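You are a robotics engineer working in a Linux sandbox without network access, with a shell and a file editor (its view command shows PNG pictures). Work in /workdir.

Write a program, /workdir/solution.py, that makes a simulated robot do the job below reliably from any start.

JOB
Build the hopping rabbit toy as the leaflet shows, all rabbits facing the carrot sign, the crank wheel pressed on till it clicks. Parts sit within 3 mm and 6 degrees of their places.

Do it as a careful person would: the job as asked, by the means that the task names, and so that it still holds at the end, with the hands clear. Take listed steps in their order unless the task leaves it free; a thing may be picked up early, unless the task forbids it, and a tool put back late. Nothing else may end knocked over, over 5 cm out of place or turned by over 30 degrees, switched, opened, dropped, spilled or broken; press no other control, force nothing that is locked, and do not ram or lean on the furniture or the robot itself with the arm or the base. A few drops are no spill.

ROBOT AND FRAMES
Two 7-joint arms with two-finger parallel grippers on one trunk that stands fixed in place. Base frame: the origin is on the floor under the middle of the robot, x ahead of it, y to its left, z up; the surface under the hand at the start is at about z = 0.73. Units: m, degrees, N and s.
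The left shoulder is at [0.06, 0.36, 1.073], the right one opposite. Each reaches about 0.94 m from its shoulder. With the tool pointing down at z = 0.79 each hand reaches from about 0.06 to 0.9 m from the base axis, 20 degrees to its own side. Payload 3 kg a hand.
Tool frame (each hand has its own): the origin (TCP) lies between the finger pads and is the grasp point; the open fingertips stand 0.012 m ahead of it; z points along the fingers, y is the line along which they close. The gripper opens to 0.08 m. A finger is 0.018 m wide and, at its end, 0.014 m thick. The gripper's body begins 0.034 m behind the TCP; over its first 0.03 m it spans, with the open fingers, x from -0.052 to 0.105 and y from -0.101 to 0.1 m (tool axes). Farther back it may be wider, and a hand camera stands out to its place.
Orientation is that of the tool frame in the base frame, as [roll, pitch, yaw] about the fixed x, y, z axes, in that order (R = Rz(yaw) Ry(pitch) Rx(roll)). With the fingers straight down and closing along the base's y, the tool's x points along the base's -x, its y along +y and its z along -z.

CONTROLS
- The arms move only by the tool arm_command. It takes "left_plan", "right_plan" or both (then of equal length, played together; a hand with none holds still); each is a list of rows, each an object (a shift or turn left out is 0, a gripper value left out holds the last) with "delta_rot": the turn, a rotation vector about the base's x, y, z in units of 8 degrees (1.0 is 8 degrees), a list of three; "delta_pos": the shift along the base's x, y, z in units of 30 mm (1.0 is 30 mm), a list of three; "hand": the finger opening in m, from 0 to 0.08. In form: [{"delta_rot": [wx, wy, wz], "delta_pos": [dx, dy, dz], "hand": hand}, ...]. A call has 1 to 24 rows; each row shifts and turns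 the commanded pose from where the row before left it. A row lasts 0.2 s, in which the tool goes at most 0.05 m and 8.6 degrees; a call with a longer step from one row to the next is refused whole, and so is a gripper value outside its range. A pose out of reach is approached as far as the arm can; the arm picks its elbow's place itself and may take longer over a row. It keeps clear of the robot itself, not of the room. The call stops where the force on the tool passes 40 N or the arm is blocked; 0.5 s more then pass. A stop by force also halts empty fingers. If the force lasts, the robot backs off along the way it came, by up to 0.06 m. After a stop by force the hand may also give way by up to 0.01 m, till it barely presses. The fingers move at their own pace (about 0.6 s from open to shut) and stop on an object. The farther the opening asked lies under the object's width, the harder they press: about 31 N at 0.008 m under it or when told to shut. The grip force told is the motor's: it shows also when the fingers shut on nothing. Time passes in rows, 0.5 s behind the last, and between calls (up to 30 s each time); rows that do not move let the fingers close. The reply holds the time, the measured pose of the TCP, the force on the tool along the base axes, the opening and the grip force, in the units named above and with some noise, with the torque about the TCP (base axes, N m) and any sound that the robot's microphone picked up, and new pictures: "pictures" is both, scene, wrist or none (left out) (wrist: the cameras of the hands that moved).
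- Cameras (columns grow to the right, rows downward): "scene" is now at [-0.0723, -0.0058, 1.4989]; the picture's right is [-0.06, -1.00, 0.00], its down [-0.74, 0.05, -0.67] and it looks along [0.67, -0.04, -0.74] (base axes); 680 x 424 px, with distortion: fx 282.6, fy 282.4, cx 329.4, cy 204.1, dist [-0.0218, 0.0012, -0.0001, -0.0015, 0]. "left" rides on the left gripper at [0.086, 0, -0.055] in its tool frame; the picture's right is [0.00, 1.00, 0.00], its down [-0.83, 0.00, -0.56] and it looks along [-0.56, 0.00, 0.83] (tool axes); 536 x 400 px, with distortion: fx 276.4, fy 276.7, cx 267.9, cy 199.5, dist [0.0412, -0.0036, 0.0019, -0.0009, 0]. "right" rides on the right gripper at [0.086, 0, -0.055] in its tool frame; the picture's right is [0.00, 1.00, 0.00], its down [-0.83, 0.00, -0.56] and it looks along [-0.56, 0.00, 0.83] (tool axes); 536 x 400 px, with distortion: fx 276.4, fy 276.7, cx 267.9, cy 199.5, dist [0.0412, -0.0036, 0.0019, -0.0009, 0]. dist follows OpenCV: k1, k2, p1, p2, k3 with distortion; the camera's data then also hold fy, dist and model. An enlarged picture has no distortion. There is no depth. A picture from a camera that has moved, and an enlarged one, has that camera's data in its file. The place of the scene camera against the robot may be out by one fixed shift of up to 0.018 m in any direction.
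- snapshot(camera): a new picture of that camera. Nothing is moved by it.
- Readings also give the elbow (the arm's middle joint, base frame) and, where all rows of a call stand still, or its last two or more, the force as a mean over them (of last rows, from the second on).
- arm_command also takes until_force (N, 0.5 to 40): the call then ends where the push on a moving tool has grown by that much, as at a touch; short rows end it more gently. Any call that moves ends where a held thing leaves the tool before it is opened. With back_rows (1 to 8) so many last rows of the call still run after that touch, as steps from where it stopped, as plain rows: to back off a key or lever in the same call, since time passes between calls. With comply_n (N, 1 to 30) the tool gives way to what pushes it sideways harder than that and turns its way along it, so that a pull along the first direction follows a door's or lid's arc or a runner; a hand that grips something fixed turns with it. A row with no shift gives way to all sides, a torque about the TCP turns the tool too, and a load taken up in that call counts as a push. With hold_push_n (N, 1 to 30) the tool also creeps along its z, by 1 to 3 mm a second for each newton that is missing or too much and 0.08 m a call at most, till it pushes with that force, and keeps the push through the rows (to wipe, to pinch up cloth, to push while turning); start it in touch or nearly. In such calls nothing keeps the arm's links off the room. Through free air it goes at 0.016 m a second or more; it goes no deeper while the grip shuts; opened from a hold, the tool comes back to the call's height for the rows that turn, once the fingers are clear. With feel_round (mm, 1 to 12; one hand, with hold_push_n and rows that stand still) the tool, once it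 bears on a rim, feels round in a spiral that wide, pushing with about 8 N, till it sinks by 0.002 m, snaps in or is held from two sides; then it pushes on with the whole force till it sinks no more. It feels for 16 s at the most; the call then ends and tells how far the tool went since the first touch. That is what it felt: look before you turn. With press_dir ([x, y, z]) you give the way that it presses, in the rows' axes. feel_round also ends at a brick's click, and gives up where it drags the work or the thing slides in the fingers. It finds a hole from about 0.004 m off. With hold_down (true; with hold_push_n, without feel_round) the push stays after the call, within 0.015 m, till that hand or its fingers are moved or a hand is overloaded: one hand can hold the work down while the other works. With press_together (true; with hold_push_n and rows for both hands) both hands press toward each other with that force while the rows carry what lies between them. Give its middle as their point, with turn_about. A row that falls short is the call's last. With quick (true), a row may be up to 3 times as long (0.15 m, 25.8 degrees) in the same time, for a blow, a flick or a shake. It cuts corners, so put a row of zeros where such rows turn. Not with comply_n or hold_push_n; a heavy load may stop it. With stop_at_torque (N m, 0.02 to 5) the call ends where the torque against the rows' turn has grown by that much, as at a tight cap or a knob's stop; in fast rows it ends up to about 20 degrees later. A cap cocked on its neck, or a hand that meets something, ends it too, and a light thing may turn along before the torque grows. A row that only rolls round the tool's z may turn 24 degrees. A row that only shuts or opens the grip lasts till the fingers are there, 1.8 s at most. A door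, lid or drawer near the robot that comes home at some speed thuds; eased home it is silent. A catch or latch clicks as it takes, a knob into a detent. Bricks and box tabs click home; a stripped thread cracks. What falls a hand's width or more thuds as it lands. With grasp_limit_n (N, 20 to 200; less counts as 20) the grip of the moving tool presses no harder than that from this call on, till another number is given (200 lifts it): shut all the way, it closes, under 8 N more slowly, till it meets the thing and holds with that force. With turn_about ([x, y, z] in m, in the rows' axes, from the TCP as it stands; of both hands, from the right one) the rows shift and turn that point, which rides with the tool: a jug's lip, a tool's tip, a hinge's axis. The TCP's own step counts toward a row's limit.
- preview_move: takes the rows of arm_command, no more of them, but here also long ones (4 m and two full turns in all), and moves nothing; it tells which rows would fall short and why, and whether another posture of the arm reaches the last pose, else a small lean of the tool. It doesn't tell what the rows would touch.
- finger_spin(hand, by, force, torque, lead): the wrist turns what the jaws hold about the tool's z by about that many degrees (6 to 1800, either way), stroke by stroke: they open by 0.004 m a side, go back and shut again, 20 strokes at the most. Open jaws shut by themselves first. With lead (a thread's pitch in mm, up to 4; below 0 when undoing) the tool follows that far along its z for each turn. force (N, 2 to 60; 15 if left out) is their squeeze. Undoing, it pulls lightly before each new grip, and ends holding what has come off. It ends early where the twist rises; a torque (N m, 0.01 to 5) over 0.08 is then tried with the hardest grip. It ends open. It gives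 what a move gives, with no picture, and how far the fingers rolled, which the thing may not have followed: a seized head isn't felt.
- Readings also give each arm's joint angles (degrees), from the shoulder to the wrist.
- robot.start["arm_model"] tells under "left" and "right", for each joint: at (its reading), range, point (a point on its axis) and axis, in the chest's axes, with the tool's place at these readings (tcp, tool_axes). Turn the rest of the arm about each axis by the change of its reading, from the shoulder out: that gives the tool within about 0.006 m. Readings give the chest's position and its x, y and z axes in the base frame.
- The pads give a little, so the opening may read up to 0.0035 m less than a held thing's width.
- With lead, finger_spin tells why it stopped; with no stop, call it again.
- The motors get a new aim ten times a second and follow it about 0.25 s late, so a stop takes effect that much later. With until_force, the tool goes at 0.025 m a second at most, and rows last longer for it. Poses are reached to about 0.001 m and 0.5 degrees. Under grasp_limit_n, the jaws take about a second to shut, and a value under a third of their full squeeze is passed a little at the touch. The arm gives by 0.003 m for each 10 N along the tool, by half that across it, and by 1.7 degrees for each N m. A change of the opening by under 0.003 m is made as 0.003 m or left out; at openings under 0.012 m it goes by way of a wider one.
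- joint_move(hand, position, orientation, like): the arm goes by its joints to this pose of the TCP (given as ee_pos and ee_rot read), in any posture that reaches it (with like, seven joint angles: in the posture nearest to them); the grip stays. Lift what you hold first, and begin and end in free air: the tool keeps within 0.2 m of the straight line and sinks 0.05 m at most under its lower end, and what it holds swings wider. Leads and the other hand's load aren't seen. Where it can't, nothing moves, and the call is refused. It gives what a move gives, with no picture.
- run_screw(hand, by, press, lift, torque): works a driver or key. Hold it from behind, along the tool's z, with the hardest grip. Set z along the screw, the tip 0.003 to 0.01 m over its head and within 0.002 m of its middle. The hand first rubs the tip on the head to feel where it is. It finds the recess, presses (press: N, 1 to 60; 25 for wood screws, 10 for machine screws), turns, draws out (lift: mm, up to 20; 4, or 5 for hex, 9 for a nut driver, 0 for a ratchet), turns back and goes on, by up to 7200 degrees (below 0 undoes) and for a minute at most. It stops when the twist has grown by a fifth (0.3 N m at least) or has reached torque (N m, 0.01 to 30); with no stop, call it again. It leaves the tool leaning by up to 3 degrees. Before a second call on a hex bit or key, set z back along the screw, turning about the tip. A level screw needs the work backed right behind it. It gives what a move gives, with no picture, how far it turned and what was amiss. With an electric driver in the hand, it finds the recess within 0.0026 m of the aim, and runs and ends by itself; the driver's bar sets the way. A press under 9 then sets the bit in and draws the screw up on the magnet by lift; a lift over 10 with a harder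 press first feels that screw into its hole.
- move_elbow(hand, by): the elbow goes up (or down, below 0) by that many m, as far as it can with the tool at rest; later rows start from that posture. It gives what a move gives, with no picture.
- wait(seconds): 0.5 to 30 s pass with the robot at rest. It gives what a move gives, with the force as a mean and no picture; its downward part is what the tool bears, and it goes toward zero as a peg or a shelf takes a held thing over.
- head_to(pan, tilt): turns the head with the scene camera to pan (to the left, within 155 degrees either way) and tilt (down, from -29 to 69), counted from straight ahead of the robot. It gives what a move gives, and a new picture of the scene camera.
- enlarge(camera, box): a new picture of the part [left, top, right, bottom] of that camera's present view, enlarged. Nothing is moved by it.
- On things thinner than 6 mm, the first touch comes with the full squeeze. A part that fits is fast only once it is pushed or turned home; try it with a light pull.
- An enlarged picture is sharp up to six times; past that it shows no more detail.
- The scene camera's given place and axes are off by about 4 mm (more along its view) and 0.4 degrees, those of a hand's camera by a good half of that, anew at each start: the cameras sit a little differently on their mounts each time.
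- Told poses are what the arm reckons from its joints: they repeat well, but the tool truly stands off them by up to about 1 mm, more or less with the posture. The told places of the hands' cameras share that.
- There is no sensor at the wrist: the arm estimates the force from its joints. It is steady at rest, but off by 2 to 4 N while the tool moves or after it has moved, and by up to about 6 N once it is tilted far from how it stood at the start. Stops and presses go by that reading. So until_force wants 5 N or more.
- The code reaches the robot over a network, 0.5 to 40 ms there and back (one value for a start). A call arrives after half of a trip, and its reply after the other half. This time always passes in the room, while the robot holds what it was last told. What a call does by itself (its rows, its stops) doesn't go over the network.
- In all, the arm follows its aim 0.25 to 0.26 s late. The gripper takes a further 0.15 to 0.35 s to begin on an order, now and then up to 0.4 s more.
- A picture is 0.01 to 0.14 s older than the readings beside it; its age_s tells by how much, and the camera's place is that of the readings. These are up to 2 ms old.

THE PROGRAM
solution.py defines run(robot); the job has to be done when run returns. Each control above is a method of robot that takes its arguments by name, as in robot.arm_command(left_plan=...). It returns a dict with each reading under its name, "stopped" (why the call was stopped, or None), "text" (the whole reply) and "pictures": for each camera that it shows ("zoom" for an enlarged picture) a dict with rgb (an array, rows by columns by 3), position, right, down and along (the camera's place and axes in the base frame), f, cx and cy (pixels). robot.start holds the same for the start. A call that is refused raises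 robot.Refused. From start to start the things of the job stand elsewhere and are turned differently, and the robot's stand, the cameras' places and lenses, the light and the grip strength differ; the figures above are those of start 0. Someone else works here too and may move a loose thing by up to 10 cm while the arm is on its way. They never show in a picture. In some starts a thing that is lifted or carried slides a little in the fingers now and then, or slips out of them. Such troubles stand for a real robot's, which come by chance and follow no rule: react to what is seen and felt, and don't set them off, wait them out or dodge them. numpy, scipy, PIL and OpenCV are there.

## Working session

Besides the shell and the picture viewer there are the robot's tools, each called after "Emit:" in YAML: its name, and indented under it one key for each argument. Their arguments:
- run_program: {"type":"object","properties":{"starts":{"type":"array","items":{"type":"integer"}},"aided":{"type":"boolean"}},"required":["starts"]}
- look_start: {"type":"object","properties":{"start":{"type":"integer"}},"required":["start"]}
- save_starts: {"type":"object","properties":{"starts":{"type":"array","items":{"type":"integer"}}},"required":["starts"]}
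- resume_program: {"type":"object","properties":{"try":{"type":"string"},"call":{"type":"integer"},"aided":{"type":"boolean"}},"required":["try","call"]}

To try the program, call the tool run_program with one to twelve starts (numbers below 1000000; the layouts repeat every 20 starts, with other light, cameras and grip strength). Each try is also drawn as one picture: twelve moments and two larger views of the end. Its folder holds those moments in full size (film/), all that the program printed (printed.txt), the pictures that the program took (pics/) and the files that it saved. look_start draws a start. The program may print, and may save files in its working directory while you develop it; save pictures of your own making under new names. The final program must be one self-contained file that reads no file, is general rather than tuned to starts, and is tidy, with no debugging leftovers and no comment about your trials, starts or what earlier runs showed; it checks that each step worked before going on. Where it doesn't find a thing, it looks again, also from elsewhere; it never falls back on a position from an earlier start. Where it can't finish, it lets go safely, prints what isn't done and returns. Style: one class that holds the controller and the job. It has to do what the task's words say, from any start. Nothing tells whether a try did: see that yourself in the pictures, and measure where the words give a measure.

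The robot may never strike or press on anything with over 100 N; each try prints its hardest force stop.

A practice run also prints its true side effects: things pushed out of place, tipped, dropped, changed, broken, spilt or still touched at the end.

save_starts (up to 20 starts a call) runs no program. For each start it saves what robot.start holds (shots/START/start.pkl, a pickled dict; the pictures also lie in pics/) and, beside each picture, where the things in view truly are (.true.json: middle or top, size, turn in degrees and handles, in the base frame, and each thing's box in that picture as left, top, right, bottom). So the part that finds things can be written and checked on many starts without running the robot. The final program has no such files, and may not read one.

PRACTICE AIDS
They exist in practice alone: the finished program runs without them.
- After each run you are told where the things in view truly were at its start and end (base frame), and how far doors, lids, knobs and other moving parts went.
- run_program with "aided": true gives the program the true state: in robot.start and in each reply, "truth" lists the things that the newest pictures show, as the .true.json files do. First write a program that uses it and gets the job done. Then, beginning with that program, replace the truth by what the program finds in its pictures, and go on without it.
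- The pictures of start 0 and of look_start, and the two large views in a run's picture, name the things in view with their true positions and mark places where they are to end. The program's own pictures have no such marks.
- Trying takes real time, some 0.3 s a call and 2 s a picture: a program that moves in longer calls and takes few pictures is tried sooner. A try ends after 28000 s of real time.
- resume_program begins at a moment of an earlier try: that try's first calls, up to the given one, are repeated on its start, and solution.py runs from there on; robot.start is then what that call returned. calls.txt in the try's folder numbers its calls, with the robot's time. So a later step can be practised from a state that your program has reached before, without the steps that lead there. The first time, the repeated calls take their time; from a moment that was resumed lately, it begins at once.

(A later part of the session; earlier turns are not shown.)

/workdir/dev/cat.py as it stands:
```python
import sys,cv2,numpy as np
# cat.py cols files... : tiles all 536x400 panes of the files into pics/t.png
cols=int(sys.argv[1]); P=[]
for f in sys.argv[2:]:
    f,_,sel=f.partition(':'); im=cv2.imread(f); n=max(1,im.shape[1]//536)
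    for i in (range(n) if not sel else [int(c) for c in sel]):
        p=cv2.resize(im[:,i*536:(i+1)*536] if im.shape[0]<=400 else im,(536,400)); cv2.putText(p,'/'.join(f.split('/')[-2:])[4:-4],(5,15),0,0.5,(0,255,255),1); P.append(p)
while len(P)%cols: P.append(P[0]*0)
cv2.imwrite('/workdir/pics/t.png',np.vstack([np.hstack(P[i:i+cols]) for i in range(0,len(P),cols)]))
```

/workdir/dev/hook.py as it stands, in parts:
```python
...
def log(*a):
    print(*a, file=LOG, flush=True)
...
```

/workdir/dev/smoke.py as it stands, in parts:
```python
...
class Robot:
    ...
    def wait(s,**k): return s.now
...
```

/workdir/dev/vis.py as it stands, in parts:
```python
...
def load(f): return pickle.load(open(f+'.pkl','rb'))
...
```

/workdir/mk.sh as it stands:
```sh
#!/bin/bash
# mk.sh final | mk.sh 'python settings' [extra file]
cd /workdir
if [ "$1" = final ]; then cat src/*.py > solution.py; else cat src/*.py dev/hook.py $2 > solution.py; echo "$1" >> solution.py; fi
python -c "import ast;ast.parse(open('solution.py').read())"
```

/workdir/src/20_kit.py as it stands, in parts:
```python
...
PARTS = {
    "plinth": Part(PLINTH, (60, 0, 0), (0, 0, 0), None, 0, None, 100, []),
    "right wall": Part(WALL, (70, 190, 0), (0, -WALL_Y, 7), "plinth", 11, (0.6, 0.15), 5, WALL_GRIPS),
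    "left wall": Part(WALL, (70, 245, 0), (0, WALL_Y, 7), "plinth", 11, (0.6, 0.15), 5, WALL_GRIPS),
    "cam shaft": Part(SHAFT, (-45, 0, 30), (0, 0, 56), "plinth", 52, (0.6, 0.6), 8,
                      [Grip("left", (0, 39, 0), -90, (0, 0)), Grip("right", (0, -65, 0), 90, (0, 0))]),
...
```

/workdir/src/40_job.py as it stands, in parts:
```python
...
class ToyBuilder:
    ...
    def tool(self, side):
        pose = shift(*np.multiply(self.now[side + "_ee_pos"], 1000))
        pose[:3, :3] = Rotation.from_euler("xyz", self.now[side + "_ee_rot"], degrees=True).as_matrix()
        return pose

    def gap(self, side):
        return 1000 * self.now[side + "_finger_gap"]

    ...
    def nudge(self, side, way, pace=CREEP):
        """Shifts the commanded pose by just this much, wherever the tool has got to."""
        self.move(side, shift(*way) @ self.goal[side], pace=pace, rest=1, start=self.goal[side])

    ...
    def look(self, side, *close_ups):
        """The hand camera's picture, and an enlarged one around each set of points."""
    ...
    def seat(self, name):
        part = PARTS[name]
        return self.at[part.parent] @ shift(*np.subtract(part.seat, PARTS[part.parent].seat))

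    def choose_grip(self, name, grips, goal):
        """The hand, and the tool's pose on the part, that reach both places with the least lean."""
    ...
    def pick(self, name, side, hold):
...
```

Emit:
run_program:
  starts: [17,18,20,21,22,23,24,26,27,28,29,30]
  aided: true

```text
start 17: the program ran to its end; ended at 370 s after 322 calls; force stops 0; side effects: none; picture: runs/028_start17/film.png
truly, at the start (base frame, m): end wall middle [0.735, 0.24, 0.804], turned -90.0 degrees; end wall middle [0.735, 0.295, 0.804], turned -90.0 degrees; cam shaft middle [0.62, 0.043, 0.779], turned -146.0 degrees; grass deck middle [0.543, 0.05, 0.765], turned -90.0 degrees; guide block middle [0.595, -0.135, 0.763], turned -90.0 degrees; white hopping rabbit middle [0.595, 0.221, 0.807], turned -90.0 degrees; guide block middle [0.595, -0.19, 0.763], turned -90.0 degrees; pink hopping rabbit middle [0.595, 0.293, 0.807], turned -90.0 degrees; guide block middle [0.595, -0.245, 0.763], turned -90.0 degrees; yellow hopping rabbit middle [0.595, 0.365, 0.807], turned -90.0 degrees; carrot sign middle [0.735, -0.24, 0.787], turned -90.0 degrees; crank wheel middle [0.735, -0.159, 0.772], turned 163.0 degrees; cam toy board middle [0.665, 0.05, 0.757], turned -90.0 degrees; toy plinth middle [0.725, 0.05, 0.759], turned -90.0 degrees
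truly, at the end (base frame, m): end wall middle [0.725, -0.05, 0.811], turned -90.0 degrees; end wall middle [0.725, 0.15, 0.811], turned -90.0 degrees; cam shaft middle [0.725, 0.044, 0.804], turned 6.0 degrees; grass deck middle [0.726, 0.05, 0.855], turned -90.0 degrees; guide block middle [0.726, 0.117, 0.859], turned -90.0 degrees; white hopping rabbit middle [0.726, 0.117, 0.875], turned -90.0 degrees; guide block middle [0.726, 0.063, 0.859], turned -90.0 degrees; pink hopping rabbit middle [0.725, 0.063, 0.886], turned -90.0 degrees; guide block middle [0.726, 0.009, 0.859], turned -90.0 degrees; yellow hopping rabbit middle [0.726, 0.009, 0.885], turned -90.0 degrees; carrot sign middle [0.726, -0.032, 0.884], turned -90.0 degrees; crank wheel middle [0.725, -0.081, 0.806], turned 1.0 degrees
built 13 calls 322 clock 369.8

start 18: the program ran to its end; ended at 368 s after 321 calls; force stops 0; side effects: none; picture: runs/028_start18/film.png
truly, at the start (base frame, m): end wall middle [0.635, 0.14, 0.804], turned -90.0 degrees; end wall middle [0.635, 0.195, 0.804], turned -90.0 degrees; cam shaft middle [0.52, -0.057, 0.779], turned -146.0 degrees; grass deck middle [0.443, -0.05, 0.765], turned -90.0 degrees; guide block middle [0.495, -0.235, 0.763], turned -90.0 degrees; white hopping rabbit middle [0.495, 0.12, 0.807], turned -90.0 degrees; guide block middle [0.495, -0.29, 0.763], turned -90.0 degrees; pink hopping rabbit middle [0.495, 0.192, 0.807], turned -90.0 degrees; guide block middle [0.495, -0.345, 0.763], turned -90.0 degrees; yellow hopping rabbit middle [0.495, 0.264, 0.807], turned -90.0 degrees; carrot sign middle [0.635, -0.34, 0.787], turned -90.0 degrees; crank wheel middle [0.635, -0.26, 0.772], turned 163.0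 degrees; toy plinth middle [0.625, -0.05, 0.759], turned -90.0 degrees; cam toy board middle [0.565, -0.05, 0.757], turned -90.0 degrees; cam toy leaflet middle [0.857, -0.128, 0.863], turned -90.0 degrees
truly, at the end (base frame, m): end wall middle [0.625, -0.15, 0.811], turned -90.0 degrees; end wall middle [0.625, 0.05, 0.811], turned -90.0 degrees; cam shaft middle [0.625, -0.057, 0.804], turned 176.0 degrees; grass deck middle [0.625, -0.05, 0.855], turned -90.0 degrees; guide block middle [0.625, 0.016, 0.859], turned -90.0 degrees; white hopping rabbit middle [0.626, 0.016, 0.875], turned -90.0 degrees; guide block middle [0.625, -0.038, 0.859], turned -90.0 degrees; pink hopping rabbit middle [0.625, -0.038, 0.886], turned -90.0 degrees; guide block middle [0.626, -0.092, 0.859], turned -90.0 degrees; yellow hopping rabbit middle [0.626, -0.091, 0.885], turned -90.0 degrees; carrot sign middle [0.626, -0.132, 0.884], turned -90.0 degrees; crank wheel middle [0.625, -0.181, 0.806], turned 0.0 degrees
built 13 calls 321 clock 368.0

start 20: the program ran to its end; ended at 369 s after 327 calls; force stops 0; side effects: none; picture: runs/028_start20/film.png
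truly, at the start (base frame, m): end wall middle [0.685, 0.14, 0.804], turned -90.0 degrees; end wall middle [0.685, 0.195, 0.804], turned -90.0 degrees; cam shaft middle [0.57, -0.057, 0.779], turned -146.0 degrees; grass deck middle [0.493, -0.05, 0.765], turned -90.0 degrees; guide block middle [0.545, -0.235, 0.763], turned -90.0 degrees; white hopping rabbit middle [0.545, 0.12, 0.807], turned -90.0 degrees; guide block middle [0.545, -0.29, 0.763], turned -90.0 degrees; pink hopping rabbit middle [0.545, 0.192, 0.807], turned -90.0 degrees; guide block middle [0.545, -0.345, 0.763], turned -90.0 degrees; yellow hopping rabbit middle [0.545, 0.264, 0.807], turned -90.0 degrees; carrot sign middle [0.685, -0.34, 0.787], turned -90.0 degrees; crank wheel middle [0.685, -0.259, 0.772], turned 163.0 degrees; toy plinth middle [0.675, -0.05, 0.759], turned -90.0 degrees; cam toy board middle [0.615, -0.05, 0.757], turned -90.0 degrees
truly, at the end (base frame, m): end wall middle [0.676, -0.15, 0.811], turned -90.0 degrees; end wall middle [0.675, 0.05, 0.811], turned -90.0 degrees; cam shaft middle [0.675, -0.056, 0.804], turned 10.0 degrees; grass deck middle [0.675, -0.05, 0.855], turned -90.0 degrees; guide block middle [0.675, 0.017, 0.859], turned -90.0 degrees; white hopping rabbit middle [0.676, 0.017, 0.875], turned -90.0 degrees; guide block middle [0.675, -0.037, 0.859], turned -90.0 degrees; pink hopping rabbit middle [0.675, -0.037, 0.885], turned -90.0 degrees; guide block middle [0.675, -0.091, 0.859], turned -90.0 degrees; yellow hopping rabbit middle [0.675, -0.091, 0.885], turned -90.0 degrees; carrot sign middle [0.675, -0.132, 0.884], turned -90.0 degrees; crank wheel middle [0.675, -0.181, 0.806], turned 2.0 degrees
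built 13 calls 327 clock 368.5

start 21: the program ran to its end; ended at 357 s after 312 calls; force stops 0; side effects: none; picture: runs/028_start21/film.png
truly, at the start (base frame, m): end wall middle [0.735, 0.19, 0.804], turned -90.0 degrees; end wall middle [0.735, 0.245, 0.804], turned -90.0 degrees; cam shaft middle [0.62, -0.007, 0.779], turned -146.0 degrees; grass deck middle [0.543, 0.0, 0.765], turned -90.0 degrees; guide block middle [0.595, -0.185, 0.763], turned -90.0 degrees; white hopping rabbit middle [0.595, 0.17, 0.807], turned -90.0 degrees; guide block middle [0.595, -0.24, 0.763], turned -90.0 degrees; pink hopping rabbit middle [0.595, 0.242, 0.807], turned -90.0 degrees; guide block middle [0.595, -0.295, 0.763], turned -90.0 degrees; yellow hopping rabbit middle [0.595, 0.314, 0.807], turned -90.0 degrees; carrot sign middle [0.735, -0.29, 0.787], turned -90.0 degrees; crank wheel middle [0.735, -0.21, 0.772], turned 163.0 degrees; cam toy board middle [0.665, 0.0, 0.757], turned -90.0 degrees; toy plinth middle [0.725, 0.0, 0.759], turned -90.0 degrees
truly, at the end (base frame, m): end wall middle [0.723, -0.1, 0.811], turned -90.0 degrees; end wall middle [0.725, 0.1, 0.811], turned -90.0 degrees; cam shaft middle [0.723, -0.007, 0.804], turned 176.0 degrees; grass deck middle [0.724, 0.0, 0.855], turned -91.0 degrees; guide block middle [0.725, 0.066, 0.859], turned -91.0 degrees; white hopping rabbit middle [0.726, 0.066, 0.875], turned -91.0 degrees; guide block middle [0.724, 0.012, 0.859], turned -91.0 degrees; pink hopping rabbit middle [0.724, 0.013, 0.886], turned -91.0 degrees; guide block middle [0.724, -0.042, 0.859], turned -90.0 degrees; yellow hopping rabbit middle [0.725, -0.041, 0.885], turned -90.0 degrees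; carrot sign middle [0.724, -0.082, 0.884], turned -91.0 degrees; crank wheel middle [0.722, -0.132, 0.806], turned 0.0 degrees
built 13 calls 312 clock 356.6

start 22: the program ran to its end; ended at 97 s after 103 calls; force stops 0; side effects: hop shaft is still touched; picture: runs/028_start22/film.png
truly, at the start (base frame, m): end wall middle [0.635, 0.24, 0.804], turned -90.0 degrees; end wall middle [0.635, 0.295, 0.804], turned -90.0 degrees; cam shaft middle [0.52, 0.043, 0.779], turned -146.0 degrees; grass deck middle [0.443, 0.05, 0.765], turned -90.0 degrees; guide block middle [0.495, -0.135, 0.763], turned -90.0 degrees; white hopping rabbit middle [0.495, 0.22, 0.807], turned -90.0 degrees; guide block middle [0.495, -0.19, 0.763], turned -90.0 degrees; pink hopping rabbit middle [0.495, 0.292, 0.807], turned -90.0 degrees; guide block middle [0.495, -0.245, 0.763], turned -90.0 degrees; yellow hopping rabbit middle [0.495, 0.364, 0.807], turned -90.0 degrees; carrot sign middle [0.635, -0.24, 0.787], turned -90.0 degrees; crank wheel middle [0.635, -0.16, 0.772], turned 163.0 degrees; toy plinth middle [0.625, 0.05, 0.759], turned -90.0 degrees; cam toy board middle [0.565, 0.05, 0.757], turned -90.0 degrees; cam toy leaflet middle [0.898, 0.011, 0.863], turned -91.0 degrees
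truly, at the end (base frame, m): end wall middle [0.624, -0.049, 0.811], turned -90.0 degrees; end wall middle [0.623, 0.151, 0.811], turned -90.0 degrees; cam shaft middle [0.624, 0.044, 0.848], turned 93.0 degrees; grass deck middle [0.443, 0.05, 0.765], turned -90.0 degrees; guide block middle [0.495, -0.135, 0.763], turned -90.0 degrees; white hopping rabbit middle [0.495, 0.22, 0.807], turned -90.0 degrees; guide block middle [0.495, -0.19, 0.763], turned -90.0 degrees; pink hopping rabbit middle [0.495, 0.292, 0.807], turned -90.0 degrees; guide block middle [0.495, -0.245, 0.763], turned -90.0 degrees; yellow hopping rabbit middle [0.495, 0.364, 0.807], turned -90.0 degrees; carrot sign middle [0.635, -0.24, 0.787], turned -90.0 degrees; crank wheel middle [0.635, -0.16, 0.772], turned 163.0 degrees; toy plinth middle [0.624, 0.051, 0.759], turned -90.0 degrees; cam toy board middle [0.565, 0.05, 0.757], turned -90.0 degrees; cam toy leaflet middle [0.898, 0.011, 0.863], turned -91.0 degrees
ENDED Setback('the cam shaft is not where it should be')
built 3 calls 103 clock 96.8

start 23: the program ran to its end; ended at 391 s after 353 calls; force stops 0; side effects: none; picture: runs/028_start23/film.png
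truly, at the start (base frame, m): end wall middle [0.585, 0.09, 0.804], turned -90.0 degrees; end wall middle [0.585, 0.145, 0.804], turned -90.0 degrees; cam shaft middle [0.47, -0.107, 0.779], turned -146.0 degrees; grass deck middle [0.393, -0.1, 0.765], turned -90.0 degrees; guide block middle [0.445, -0.285, 0.763], turned -90.0 degrees; white hopping rabbit middle [0.445, 0.07, 0.807], turned -90.0 degrees; guide block middle [0.445, -0.34, 0.763], turned -90.0 degrees; pink hopping rabbit middle [0.445, 0.142, 0.807], turned -90.0 degrees; guide block middle [0.445, -0.395, 0.763], turned -90.0 degrees; yellow hopping rabbit middle [0.445, 0.214, 0.807], turned -90.0 degrees; carrot sign middle [0.585, -0.39, 0.787], turned -90.0 degrees; crank wheel middle [0.585, -0.31, 0.772], turned 163.0 degrees; toy plinth middle [0.575, -0.1, 0.759], turned -90.0 degrees; cam toy board middle [0.515, -0.1, 0.757], turned -90.0 degrees; cam toy leaflet middle [0.817, -0.119, 0.863], turned -96.0 degrees
truly, at the end (base frame, m): end wall middle [0.575, -0.2, 0.811], turned -90.0 degrees; end wall middle [0.575, 0.0, 0.811], turned -90.0 degrees; cam shaft middle [0.576, -0.106, 0.804], turned 4.0 degrees; grass deck middle [0.575, -0.1, 0.855], turned -90.0 degrees; guide block middle [0.575, -0.034, 0.859], turned -90.0 degrees; white hopping rabbit middle [0.575, -0.033, 0.875], turned -90.0 degrees; guide block middle [0.575, -0.088, 0.859], turned -90.0 degrees; pink hopping rabbit middle [0.574, -0.088, 0.885], turned -90.0 degrees; guide block middle [0.576, -0.142, 0.859], turned -90.0 degrees; yellow hopping rabbit middle [0.576, -0.142, 0.886], turned -90.0 degrees; carrot sign middle [0.575, -0.182, 0.884], turned -90.0 degrees; crank wheel middle [0.576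, -0.231, 0.806], turned 180.0 degrees
built 13 calls 353 clock 391.3

start 24: the program ran to its end; ended at 367 s after 317 calls; force stops 0; side effects: none; picture: runs/028_start24/film.png
truly, at the start (base frame, m): end wall middle [0.685, 0.24, 0.804], turned -90.0 degrees; end wall middle [0.685, 0.295, 0.804], turned -90.0 degrees; cam shaft middle [0.57, 0.043, 0.779], turned -146.0 degrees; grass deck middle [0.493, 0.05, 0.765], turned -90.0 degrees; guide block middle [0.545, -0.135, 0.763], turned -90.0 degrees; white hopping rabbit middle [0.545, 0.22, 0.807], turned -90.0 degrees; guide block middle [0.545, -0.19, 0.763], turned -90.0 degrees; pink hopping rabbit middle [0.545, 0.292, 0.807], turned -90.0 degrees; guide block middle [0.545, -0.245, 0.763], turned -90.0 degrees; yellow hopping rabbit middle [0.545, 0.364, 0.807], turned -90.0 degrees; carrot sign middle [0.685, -0.24, 0.787], turned -90.0 degrees; crank wheel middle [0.685, -0.159, 0.772], turned 163.0 degrees; toy plinth middle [0.675, 0.05, 0.759], turned -90.0 degrees; cam toy board middle [0.615, 0.05, 0.757], turned -90.0 degrees
truly, at the end (base frame, m): end wall middle [0.675, -0.05, 0.811], turned -90.0 degrees; end wall middle [0.675, 0.15, 0.811], turned -90.0 degrees; cam shaft middle [0.676, 0.044, 0.804], turned 28.0 degrees; grass deck middle [0.676, 0.05, 0.855], turned -90.0 degrees; guide block middle [0.675, 0.117, 0.859], turned -90.0 degrees; white hopping rabbit middle [0.675, 0.117, 0.875], turned -90.0 degrees; guide block middle [0.675, 0.063, 0.859], turned -90.0 degrees; pink hopping rabbit middle [0.675, 0.063, 0.885], turned -90.0 degrees; guide block middle [0.675, 0.009, 0.859], turned -90.0 degrees; yellow hopping rabbit middle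 [0.676, 0.009, 0.886], turned -90.0 degrees; carrot sign middle [0.676, -0.032, 0.884], turned -90.0 degrees; crank wheel middle [0.676, -0.081, 0.806], turned 0.0 degrees
built 13 calls 317 clock 367.3

start 26: the program ran to its end; ended at 356 s after 312 calls; force stops 0; side effects: none; picture: runs/028_start26/film.png
truly, at the start (base frame, m): end wall middle [0.735, 0.24, 0.804], turned -90.0 degrees; end wall middle [0.735, 0.295, 0.804], turned -90.0 degrees; cam shaft middle [0.62, 0.043, 0.779], turned -146.0 degrees; grass deck middle [0.543, 0.05, 0.765], turned -90.0 degrees; guide block middle [0.595, -0.135, 0.763], turned -90.0 degrees; white hopping rabbit middle [0.595, 0.221, 0.807], turned -90.0 degrees; guide block middle [0.595, -0.19, 0.763], turned -90.0 degrees; pink hopping rabbit middle [0.595, 0.293, 0.807], turned -90.0 degrees; guide block middle [0.595, -0.245, 0.763], turned -90.0 degrees; yellow hopping rabbit middle [0.595, 0.365, 0.807], turned -90.0 degrees; carrot sign middle [0.735, -0.24, 0.787], turned -90.0 degrees; crank wheel middle [0.735, -0.159, 0.772], turned 163.0 degrees; cam toy board middle [0.665, 0.05, 0.757], turned -90.0 degrees; toy plinth middle [0.725, 0.05, 0.759], turned -90.0 degrees
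truly, at the end (base frame, m): end wall middle [0.725, -0.05, 0.811], turned -90.0 degrees; end wall middle [0.725, 0.151, 0.811], turned -90.0 degrees; cam shaft middle [0.725, 0.043, 0.804], turned 18.0 degrees; grass deck middle [0.725, 0.05, 0.855], turned -90.0 degrees; guide block middle [0.726, 0.117, 0.859], turned -91.0 degrees; white hopping rabbit middle [0.726, 0.116, 0.875], turned -91.0 degrees; guide block middle [0.725, 0.063, 0.859], turned -90.0 degrees; pink hopping rabbit middle [0.725, 0.063, 0.885], turned -90.0 degrees; guide block middle [0.725, 0.009, 0.859], turned -90.0 degrees; yellow hopping rabbit middle [0.725, 0.009, 0.886], turned -90.0 degrees; carrot sign middle [0.725, -0.032, 0.884], turned -90.0 degrees; crank wheel middle [0.725, -0.081, 0.806], turned 179.0 degrees
built 13 calls 312 clock 355.7

start 27: the program ran to its end; ended at 159 s after 131 calls; force stops 0; side effects: hop deck is still touched; picture: runs/028_start27/film.png
truly, at the start (base frame, m): end wall middle [0.735, 0.19, 0.804], turned -90.0 degrees; end wall middle [0.735, 0.245, 0.804], turned -90.0 degrees; cam shaft middle [0.62, -0.007, 0.779], turned -146.0 degrees; grass deck middle [0.543, 0.0, 0.765], turned -90.0 degrees; guide block middle [0.595, -0.185, 0.763], turned -90.0 degrees; white hopping rabbit middle [0.595, 0.171, 0.807], turned -90.0 degrees; guide block middle [0.595, -0.24, 0.763], turned -90.0 degrees; pink hopping rabbit middle [0.595, 0.243, 0.807], turned -90.0 degrees; guide block middle [0.595, -0.295, 0.763], turned -90.0 degrees; yellow hopping rabbit middle [0.595, 0.315, 0.807], turned -90.0 degrees; carrot sign middle [0.735, -0.29, 0.787], turned -90.0 degrees; crank wheel middle [0.735, -0.209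, 0.772], turned 163.0 degrees; toy plinth middle [0.725, 0.0, 0.759], turned -90.0 degrees; cam toy board middle [0.665, 0.0, 0.757], turned -90.0 degrees; cam toy leaflet middle [0.955, -0.018, 0.863], turned -89.0 degrees
truly, at the end (base frame, m): end wall middle [0.726, -0.1, 0.811], turned -90.0 degrees; end wall middle [0.725, 0.1, 0.811], turned -90.0 degrees; cam shaft middle [0.725, -0.006, 0.804], turned -177.0 degrees; grass deck middle [0.725, 0.0, 0.876], turned -91.0 degrees; guide block middle [0.595, -0.185, 0.763], turned -90.0 degrees; white hopping rabbit middle [0.595, 0.171, 0.807], turned -90.0 degrees; guide block middle [0.595, -0.24, 0.763], turned -90.0 degrees; pink hopping rabbit middle [0.595, 0.243, 0.807], turned -90.0 degrees; guide block middle [0.595, -0.295, 0.763], turned -90.0 degrees; yellow hopping rabbit middle [0.595, 0.315, 0.807], turned -90.0 degrees; carrot sign middle [0.735, -0.29, 0.787], turned -90.0 degrees; crank wheel middle [0.726, -0.131, 0.806], turned -179.0 degrees; toy plinth middle [0.725, 0.0, 0.759], turned -90.0 degrees; cam toy board middle [0.665, 0.0, 0.757], turned -90.0 degrees; cam toy leaflet middle [0.955, -0.018, 0.863], turned -89.0 degrees
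ENDED Setback('the deck is not where it should be')
built 5 calls 131 clock 159.1

start 28: the program ran to its end; ended at 457 s after 435 calls; force stops 0; side effects: hop carrot is still touched; picture: runs/028_start28/film.png
truly, at the start (base frame, m): end wall middle [0.735, 0.24, 0.804], turned -90.0 degrees; end wall middle [0.735, 0.295, 0.804], turned -90.0 degrees; cam shaft middle [0.62, 0.043, 0.779], turned -146.0 degrees; grass deck middle [0.543, 0.05, 0.765], turned -90.0 degrees; guide block middle [0.595, -0.135, 0.763], turned -90.0 degrees; white hopping rabbit middle [0.595, 0.22, 0.807], turned -90.0 degrees; guide block middle [0.595, -0.19, 0.763], turned -90.0 degrees; pink hopping rabbit middle [0.595, 0.292, 0.807], turned -90.0 degrees; guide block middle [0.595, -0.245, 0.763], turned -90.0 degrees; yellow hopping rabbit middle [0.595, 0.364, 0.807], turned -90.0 degrees; carrot sign middle [0.735, -0.24, 0.787], turned -90.0 degrees; crank wheel middle [0.735, -0.16, 0.772], turned 163.0 degrees; cam toy board middle [0.665, 0.05, 0.757], turned -90.0 degrees; toy plinth middle [0.725, 0.05, 0.759], turned -90.0 degrees
truly, at the end (base frame, m): end wall middle [0.726, -0.05, 0.811], turned -90.0 degrees; end wall middle [0.725, 0.15, 0.811], turned -90.0 degrees; cam shaft middle [0.726, 0.043, 0.804], turned 8.0 degrees; grass deck middle [0.726, 0.05, 0.855], turned -90.0 degrees; guide block middle [0.726, 0.116, 0.859], turned -90.0 degrees; white hopping rabbit middle [0.725, 0.116, 0.875], turned -90.0 degrees; guide block middle [0.726, 0.062, 0.859], turned -90.0 degrees; pink hopping rabbit middle [0.725, 0.063, 0.885], turned -90.0 degrees; guide block middle [0.726, 0.008, 0.859], turned -90.0 degrees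; yellow hopping rabbit middle [0.727, 0.009, 0.885], turned -90.0 degrees; carrot sign middle [0.725, -0.035, 0.9], turned -90.0 degrees; crank wheel middle [0.726, -0.082, 0.806], turned 179.0 degrees; toy plinth middle [0.725, 0.05, 0.759], turned -90.0 degrees; cam toy board middle [0.665, 0.05, 0.757], turned -90.0 degrees; cam toy leaflet middle [0.999, -0.031, 0.863], turned -84.0 degrees
ENDED Setback('the carrot sign does not go in')
built 12 calls 435 clock 457.3

start 29: the program ran to its end; ended at 363 s after 318 calls; force stops 0; side effects: none; picture: runs/028_start29/film.png
truly, at the start (base frame, m): end wall middle [0.635, 0.24, 0.804], turned -90.0 degrees; end wall middle [0.635, 0.295, 0.804], turned -90.0 degrees; cam shaft middle [0.52, 0.043, 0.779], turned -146.0 degrees; grass deck middle [0.443, 0.05, 0.765], turned -90.0 degrees; guide block middle [0.495, -0.135, 0.763], turned -90.0 degrees; white hopping rabbit middle [0.495, 0.22, 0.807], turned -90.0 degrees; guide block middle [0.495, -0.19, 0.763], turned -90.0 degrees; pink hopping rabbit middle [0.495, 0.292, 0.807], turned -90.0 degrees; guide block middle [0.495, -0.245, 0.763], turned -90.0 degrees; yellow hopping rabbit middle [0.495, 0.364, 0.807], turned -90.0 degrees; carrot sign middle [0.635, -0.24, 0.787], turned -90.0 degrees; crank wheel middle [0.635, -0.16, 0.772], turned 163.0 degrees; toy plinth middle [0.625, 0.05, 0.759], turned -90.0 degrees; cam toy board middle [0.565, 0.05, 0.757], turned -90.0 degrees
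truly, at the end (base frame, m): end wall middle [0.625, -0.05, 0.811], turned -90.0 degrees; end wall middle [0.626, 0.15, 0.811], turned -90.0 degrees; cam shaft middle [0.626, 0.043, 0.804], turned 12.0 degrees; grass deck middle [0.626, 0.05, 0.855], turned -90.0 degrees; guide block middle [0.626, 0.116, 0.859], turned -90.0 degrees; white hopping rabbit middle [0.627, 0.116, 0.875], turned -90.0 degrees; guide block middle [0.626, 0.062, 0.859], turned -90.0 degrees; pink hopping rabbit middle [0.625, 0.063, 0.886], turned -90.0 degrees; guide block middle [0.626, 0.008, 0.859], turned -90.0 degrees; yellow hopping rabbit middle [0.626, 0.009, 0.885], turned -90.0 degrees; carrot sign middle [0.626, -0.032, 0.884], turned -90.0 degrees; crank wheel middle [0.626, -0.081, 0.806], turned 0.0 degrees
built 13 calls 318 clock 362.8

start 30: the program ran to its end; ended at 40 s after 44 calls; force stops 0; side effects: hop wall on the floor; picture: runs/028_start30/film.png
truly, at the start (base frame, m): end wall middle [0.635, 0.14, 0.804], turned -90.0 degrees; end wall middle [0.635, 0.195, 0.804], turned -90.0 degrees; cam shaft middle [0.52, -0.057, 0.779], turned -146.0 degrees; grass deck middle [0.443, -0.05, 0.765], turned -90.0 degrees; guide block middle [0.495, -0.235, 0.763], turned -90.0 degrees; white hopping rabbit middle [0.495, 0.12, 0.807], turned -90.0 degrees; guide block middle [0.495, -0.29, 0.763], turned -90.0 degrees; pink hopping rabbit middle [0.495, 0.192, 0.807], turned -90.0 degrees; guide block middle [0.495, -0.345, 0.763], turned -90.0 degrees; yellow hopping rabbit middle [0.495, 0.264, 0.807], turned -90.0 degrees; carrot sign middle [0.635, -0.34, 0.787], turned -90.0 degrees; crank wheel middle [0.635, -0.26, 0.772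], turned 163.0 degrees; cam toy board middle [0.565, -0.05, 0.757], turned -90.0 degrees; toy plinth middle [0.625, -0.05, 0.759], turned -90.0 degrees; cam toy leaflet middle [0.896, -0.028, 0.863], turned -101.0 degrees
truly, at the end (base frame, m): end wall middle [0.624, -0.158, 0.811], turned -90.0 degrees; end wall middle [0.619, 0.689, 0.772], turned 160.0 degrees; cam shaft middle [0.52, -0.064, 0.779], turned -144.0 degrees; grass deck middle [0.443, -0.056, 0.765], turned -90.0 degrees; guide block middle [0.494, -0.242, 0.763], turned -90.0 degrees; white hopping rabbit middle [0.495, 0.111, 0.807], turned -90.0 degrees; guide block middle [0.494, -0.297, 0.763], turned -90.0 degrees; pink hopping rabbit middle [0.495, 0.184, 0.807], turned -90.0 degrees; guide block middle [0.494, -0.353, 0.763], turned -90.0 degrees; yellow hopping rabbit middle [0.495, 0.256, 0.807], turned -90.0 degrees; carrot sign middle [0.634, -0.388, 0.76], turned -90.0 degrees; crank wheel middle [0.634, -0.267, 0.772], turned 162.0 degrees; toy plinth middle [0.625, -0.057, 0.759], turned -90.0 degrees; cam toy board middle [0.564, -0.058, 0.757], turned -90.0 degrees; cam toy leaflet middle [0.896, -0.028, 0.863], turned -101.0 degrees
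ENDED Setback('the left arm was stopped: stopped in row 6 (left hand): the held thing left the tool; the commanded pose is now the measured one')
built 2 calls 44 clock 39.7
```

```bash
cd /workdir && echo ---30; dev/lg 028_start30 200 | tail -22; echo ---22; dev/lg 028_start22 200 | sed -n '/== cam shaft/,$p' | head -40; echo ---27; dev/lg 028_start27 200 | sed -n '/== deck/,$p' | head -30
```

```text
---30
 move c25 t21 l err [0.4 -0. -0.4] F [-3.2, -2.1, 1.2] gap 4.8 seat [0.74 -0.02 12.7 -0.02 -0.22 0.06]
 move c26 t22 l err [-0.3 -0.3 -0.7] F [-2.4, -1.1, 0.5] gap 4.8 seat [-0.36 -0.22 13.91 -0.02 -0.22 0.06]
 move c27 t23 l err [-0.2 -0.2 -0.5] F [-3.0, -0.9, 0.5] gap 4.8 seat [-0.06 -0.02 12.61 -0.02 -0.22 0.06]
 move c28 t24 l err [-0.3 -0.3 -0.6] F [-2.9, -1.2, 0.2] gap 4.8 seat [-0.18 -0.13 6.91 -0.02 -0.22 0.06]
 v009 c29 right wall +0 HELD moved [-0.48 0.08 0.16 0.03 0.07 -0.04] match (0.84, 75) true [-0.2 0.1 -0.3]
 PECK right wall True
 move c30 t25 l err [-0.1 -0.3 -0.3] F [-2.9, -0.5, -0.7] gap 4.8 seat [-0.47 -0.05 3.26 0.01 -0.15 0.02]
 move c31 t26 l err [0.1 -0.5 1.6] F [-2.9, 0.4, 3.6] gap 4.8 seat [-0.42 -0.26 0.33 0.01 -0.05 0.02]
 move c33 t29 l err [0. -0.2 0.1] F [-3.2, -2.1, -0.4] gap 20.7 
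 v010 c35 right wall +0 moved [0.13 0.08 0.34 -0.08 0.23 -0.06] match (0.88, 206) true [-0.5 0. 0.3]
== seated right wall [-0.29 -0.18 0.67 -0.07 0.19 -0.04]
== left wall call 35 t 29
 grip left wall left lean 0 0
 move c36 t33 l err [-0.6 0.1 -0.5] F [-1.7, -1.5, 1.3] gap 26.9 
 v011 c38 left wall +0 moved [-0.03 0. 0. 0.01 0.02 -0.02] match (0.95, 202) true [-0.4 0.3 0.1]
 move c39 t35 l err [-0.2 -0.3 -0.6] F [-2.5, -0.3, 0.2] gap 26.9 
 v012 c41 left wall +0 moved [0.63 0.02 -0.38 0.02 0.11 0.02] match (0.93, 195) true [0.3 0.3 -0.2]
 move c43 t38 l err [-0.2 0.4 -0.3] F [-1.1, -2.3, -1.0] gap 4.8 seat [10.57 145.4 20.17 0.03 -0.05 0.06]
 !! call 44 arm_command stopped in row 6 (left hand): the held thing left the tool; the commanded pose is now the measured one None []
 move c44 t40 l err [0.6 5.7 -0.1] F [-1.4, -2.3, 0.3] gap 0.0 seat [0.59 6.3 25.84 0.33 0.05 0.16]
<run_path>.Setback: the left arm was stopped: stopped in row 6 (left hand): the held thing left the tool; the commanded pose is now the measured one

---22
== cam shaft call 86 t 78
 grip cam shaft left lean 0 0
 move c87 t83 l err [0.4 -0.3 0.1] F [1.0, 1.4, 0.7] gap 29.8 
 v021 c88 cam shaft +0 moved [-0.03 0.03 0.03 0.07 -0. -0.] match (0.85, 232) true [0.3 0.5 0.]
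 move c89 t85 l err [0.2 0.4 -0.6] F [-0.2, 1.1, 0.7] gap 29.8 
 v022 c91 cam shaft +0 moved [0.06 0.41 0.44 0.07 0.04 0.01] match (0.84, 466) true [0.4 0.9 0.4]
 move c92 t86 l err [0.3 -0. 0.2] F [0.1, 1.2, 1.4] gap 29.8 
 move c94 t89 l err [-0.4 -0.1 -0.3] F [1.0, 1.3, -1.4] gap 6.4 seat [-103.97 0.46 3.6 0.16 0.24 0.11]
 move c95 t92 l err [0.4 0.3 -0.4] F [1.1, 0.5, -0.3] gap 6.4 seat [0.7 -0.04 66.45 0.16 0.24 0.11]
 v023 c97 cam shaft +0 HELD moved [-0.01 -0.03 -0.35 0.83 -0.24 -0.21] match (0.8, 343) true [0.7 1.2 0.3]
 v023 c97 plinth +2 moved [-0.79 1.02 0.05 -0.18 0.07 0.34] match (0.5, 233) true [-0.3 -0. 0.1]
 move c98 t94 l err [0.2 -0.1 0.1] F [0.0, 1.9, 0.4] gap 6.4 seat [0.08 -0.58 56.07 -0.02 0.24 -0.44]
 v024 c100 cam shaft +0 HELD moved [0.1 0.01 0.14 -0.13 -0.04 0.07] match (0.79, 366) true [0.6 1. -0.4]
 v024 c100 plinth +2 moved [0.06 -0.25 -0.19 -0.13 -0.02 0.02] match (0.57, 265) true [-0.2 -0.3 -0.1]
 move c101 t95 l err [0. 0.1 0.2] F [0.6, 0.8, 0.3] gap 6.4 seat [0.29 -0.46 54.2 -0.02 0.11 0.11]
 move c102 t97 l err [0.1 0.4 -0.2] F [1.9, 0.7, 0.4] gap 6.4 seat [0.37 -0.09 47.6 -0.02 0.11 0.11]
 v025 c103 cam shaft +0 HELD moved [0. 0. 0. 0. 0. 0.] match None true [-0.1 0.4 3.8]
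<run_path>.Setback: the cam shaft is not where it should be

---27
== deck call 122 t 142
 grip deck left lean 0 0
 move c123 t147 r err [0. 0.4 0.5] F [0.2, 0.0, 0.7] gap 60.3 
 move c124 t150 l err [-0.1 0.8 0.1] F [-0.8, 0.0, 0.3] gap 80.1 
 v029 c125 deck +0 moved [-0. -0. -0. -0.01 0.01 -0.] match (1.0, 223) true [-0.5 0.7 0.1]
 move c126 t152 l err [-0.1 -0.1 -0.] F [-1.0, -0.5, 1.5] gap 80.1 
 v030 c127 deck +0 moved [0.08 0.21 0.19 0.04 0.04 -0.01] match (0.99, 200) true [-0.4 0.9 0.3]
 move c129 t156 l err [0.5 0.2 0.3] F [-0.1, 0.0, -0.7] gap 57.6 seat [-181.6 -0.5 -60.88 0.14 0.15 0.08]
 move c130 t159 l err [0.4 -0.9 1.3] F [-1.5, 0.4, 2.4] gap 57.3 seat [0.23 -0.95 29.01 -2.56 0.16 -0.32]
 v031 c131 deck +0 HELD moved [0. 0. 0. 0. 0. 0.] match None true [-0.4 -0.3 7.5]
<run_path>.Setback: the deck is not where it should be
```

View /workdir/runs/028_start30/film.png

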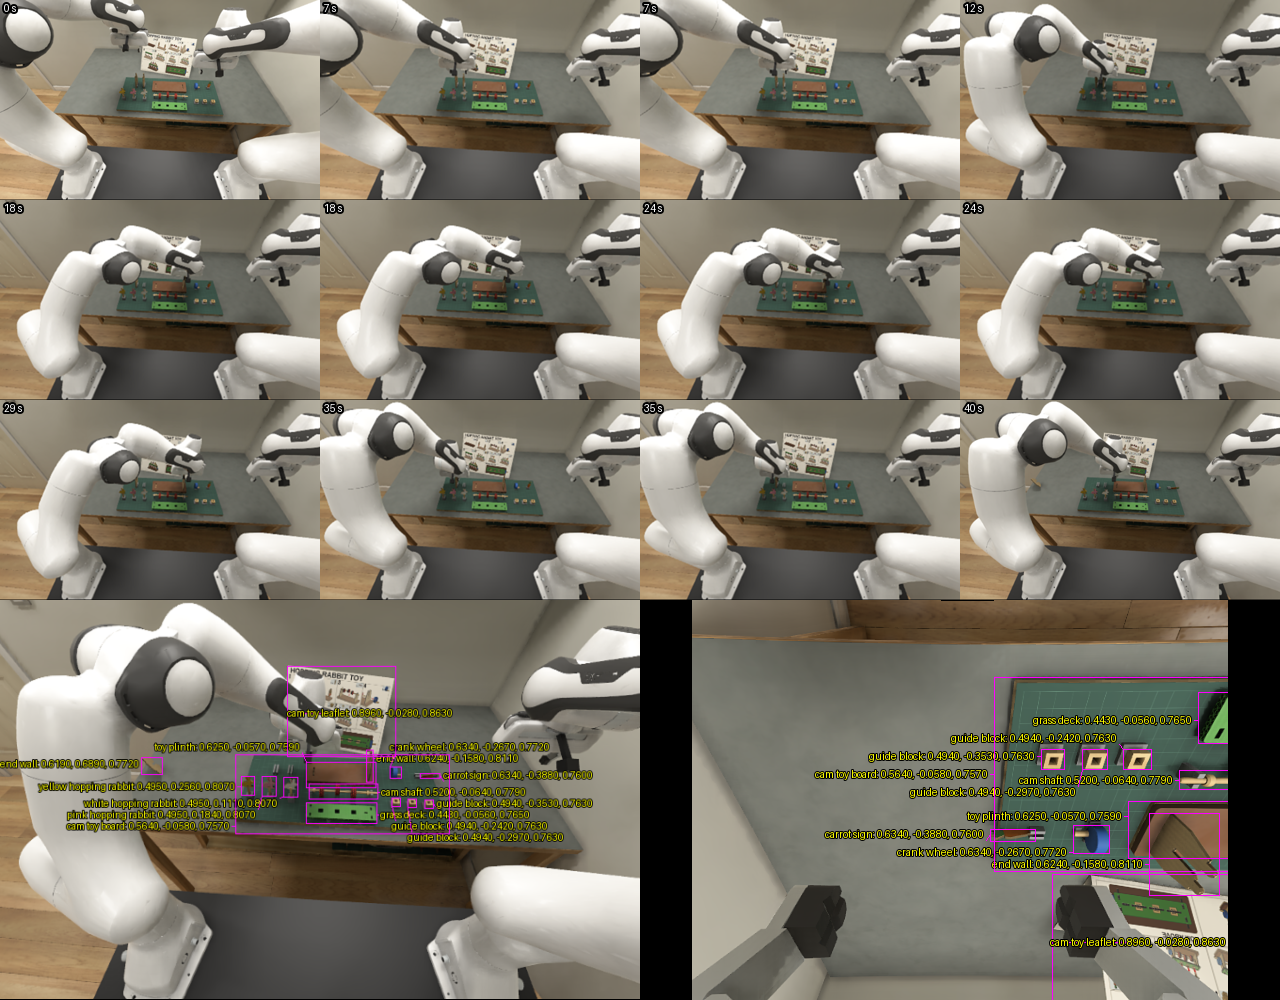

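```bash
cd /workdir && python dev/cat.py 3 runs/028_start22/m024_cam_shaft.jpg:0 runs/028_start22/m025_cam_shaft.jpg:0 runs/028_start27/m031_deck.jpg:0 runs/028_start26/m031_deck.jpg:0 runs/028_start22/m023_plinth.jpg; ls runs/028_start30 runs/028_start30/film; tail -5 runs/028_start30/calls.txt | cut -c1-600; python - <<'E'
import pickle
for r,k in (('22',24),('22',25),('27',30),('27',31)):
    d=pickle.load(open('/workdir/runs/028_start%s/v%03d.pkl'%(r,k),'rb'))
    for t in d['truth']:
        if ('shaft' in t['name'] and r=='22') or ('deck' in t['name'] and r=='27'): print(r,k,t)
E
```

```text
runs/028_start30:
calls.txt
film
film.png
log.txt
m005_right_wall.jpg
m006_right_wall.jpg
m007_plinth.jpg
m007_right_wall.jpg
m008_plinth.jpg
m008_right_wall.jpg
m009_right_wall.jpg
m010_right_wall.jpg
m011_left_wall.jpg
m012_left_wall.jpg
pics
printed.txt
solution.py
state_35.pkl
state_9.pkl
v001.pkl
v002.pkl
v003.pkl
v004.pkl
v005.pkl
v006.pkl
v007.pkl
v008.pkl
v009.pkl
v010.pkl
v011.pkl
v012.pkl

runs/028_start30/film:
00_0s.png
01_7s.png
02_7s.png
03_12s.png
04_18s.png
05_18s.png
06_24s.png
07_24s.png
08_29s.png
09_35s.png
10_35s.png
11_40s.png
40 35.0 s snapshot
41 35.0 s enlarge
42 36.4 s arm_command
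43 38.1 s arm_command
44 39.7 s arm_command
22 24 {'name': 'cam shaft', 'centre': [0.623, 0.043, 0.861], 'size': [0.05, 0.052, 0.238], 'yaw': -85.0, 'tilt': 89, 'foot_top_z': [0.833, 0.889]}
22 25 {'name': 'cam shaft', 'centre': [0.624, 0.044, 0.848], 'size': [0.05, 0.052, 0.238], 'yaw': 93.0, 'tilt': 93, 'foot_top_z': [0.816, 0.881]}
27 30 {'name': 'grass deck', 'centre': [0.543, 0.0, 0.765], 'size': [0.228, 0.058, 0.01], 'yaw': -90.0, 'tilt': 0, 'foot_top_z': [0.76, 0.77]}
27 31 {'name': 'grass deck', 'centre': [0.725, 0.0, 0.876], 'size': [0.228, 0.058, 0.01], 'yaw': -91.0, 'tilt': 3, 'foot_top_z': [0.864, 0.887]}
```

View /workdir/pics/t.png

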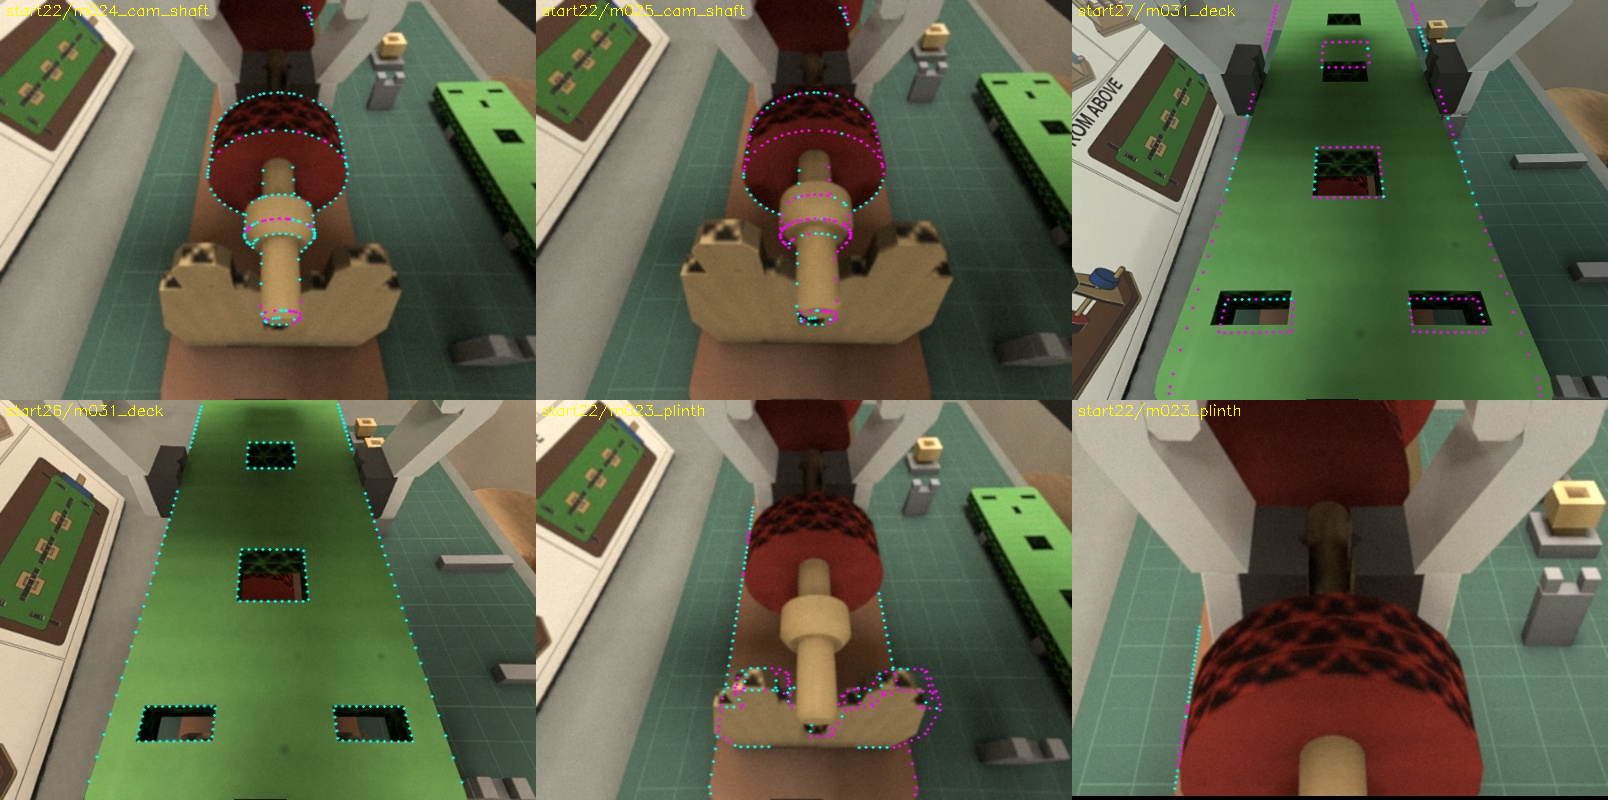

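```bash
cd /workdir && cat > dev/x40.py <<'E'
def MAIN(d):
    name='left wall'; part=PARTS[name]
    side, hold, short = d.choose_grip(name, part.grips[:1], d.seat(name))
    d.pick(name, side, hold)
    def rep():
        v=d.look(side)
        t=[t for t in d.robot.truth if 'wall' in t['name'] and t['centre'][1]>-0.1]
        log('  T %.1f'%d.robot.clock, d.tool(side)[:3,3].round(0), d.now['left_force'], d.gap(side), d.now['left_grip_force'], [(x['centre'],x['yaw'],x['tilt']) for x in t])
    rep()
    try:
        for i in range(3): d.nudge(side,(0,0,20),pace=20); rep()
        for i in range(8): d.nudge(side,(0,-18,0),pace=20); rep()
        for i in range(8): d.nudge(side,(0,18,0),pace=20); rep()
    except Setback as e:
        log(e); rep(); d.now=d.robot.wait(seconds=1); rep()
E
./mk.sh "RESUME='/workdir/runs/028_start30/state_35.pkl'" dev/x40.py
```

```text
(no output)
```

Emit:
resume_program:
  try: "runs/028_start30"
  call: 35
  aided: true

```text
start 30: the program ran to its end; ended at 57 s after 48 calls; force stops 0; side effects: hop wall is still touched; picture: runs/029_start30/film.png
truly, at the start (base frame, m): end wall middle [0.635, 0.14, 0.804], turned -90.0 degrees; end wall middle [0.635, 0.195, 0.804], turned -90.0 degrees; cam shaft middle [0.52, -0.057, 0.779], turned -146.0 degrees; grass deck middle [0.443, -0.05, 0.765], turned -90.0 degrees; guide block middle [0.495, -0.235, 0.763], turned -90.0 degrees; white hopping rabbit middle [0.495, 0.12, 0.807], turned -90.0 degrees; guide block middle [0.495, -0.29, 0.763], turned -90.0 degrees; pink hopping rabbit middle [0.495, 0.192, 0.807], turned -90.0 degrees; guide block middle [0.495, -0.345, 0.763], turned -90.0 degrees; yellow hopping rabbit middle [0.495, 0.264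, 0.807], turned -90.0 degrees; carrot sign middle [0.635, -0.34, 0.787], turned -90.0 degrees; crank wheel middle [0.635, -0.26, 0.772], turned 163.0 degrees; cam toy board middle [0.565, -0.05, 0.757], turned -90.0 degrees; toy plinth middle [0.625, -0.05, 0.759], turned -90.0 degrees; cam toy leaflet middle [0.896, -0.028, 0.863], turned -101.0 degrees
truly, at the end (base frame, m): end wall middle [0.625, -0.15, 0.811], turned -90.0 degrees; end wall middle [0.622, 0.195, 0.868], turned -90.0 degrees; cam shaft middle [0.52, -0.057, 0.779], turned -147.0 degrees; grass deck middle [0.443, -0.05, 0.765], turned -90.0 degrees; guide block middle [0.495, -0.235, 0.763], turned -90.0 degrees; white hopping rabbit middle [0.495, 0.12, 0.807], turned -90.0 degrees; guide block middle [0.495, -0.29, 0.763], turned -90.0 degrees; pink hopping rabbit middle [0.495, 0.192, 0.807], turned -90.0 degrees; guide block middle [0.495, -0.345, 0.763], turned -90.0 degrees; yellow hopping rabbit middle [0.495, 0.264, 0.807], turned -90.0 degrees; carrot sign middle [0.635, -0.34, 0.787], turned -90.0 degrees; crank wheel middle [0.635, -0.26, 0.772], turned 163.0 degrees; toy plinth middle [0.625, -0.05, 0.759], turned -90.0 degrees; cam toy board middle [0.565, -0.05, 0.757], turned -90.0 degrees; cam toy leaflet middle [0.896, -0.028, 0.863], turned -101.0 degrees
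built 2 calls 83 clock 56.7
```

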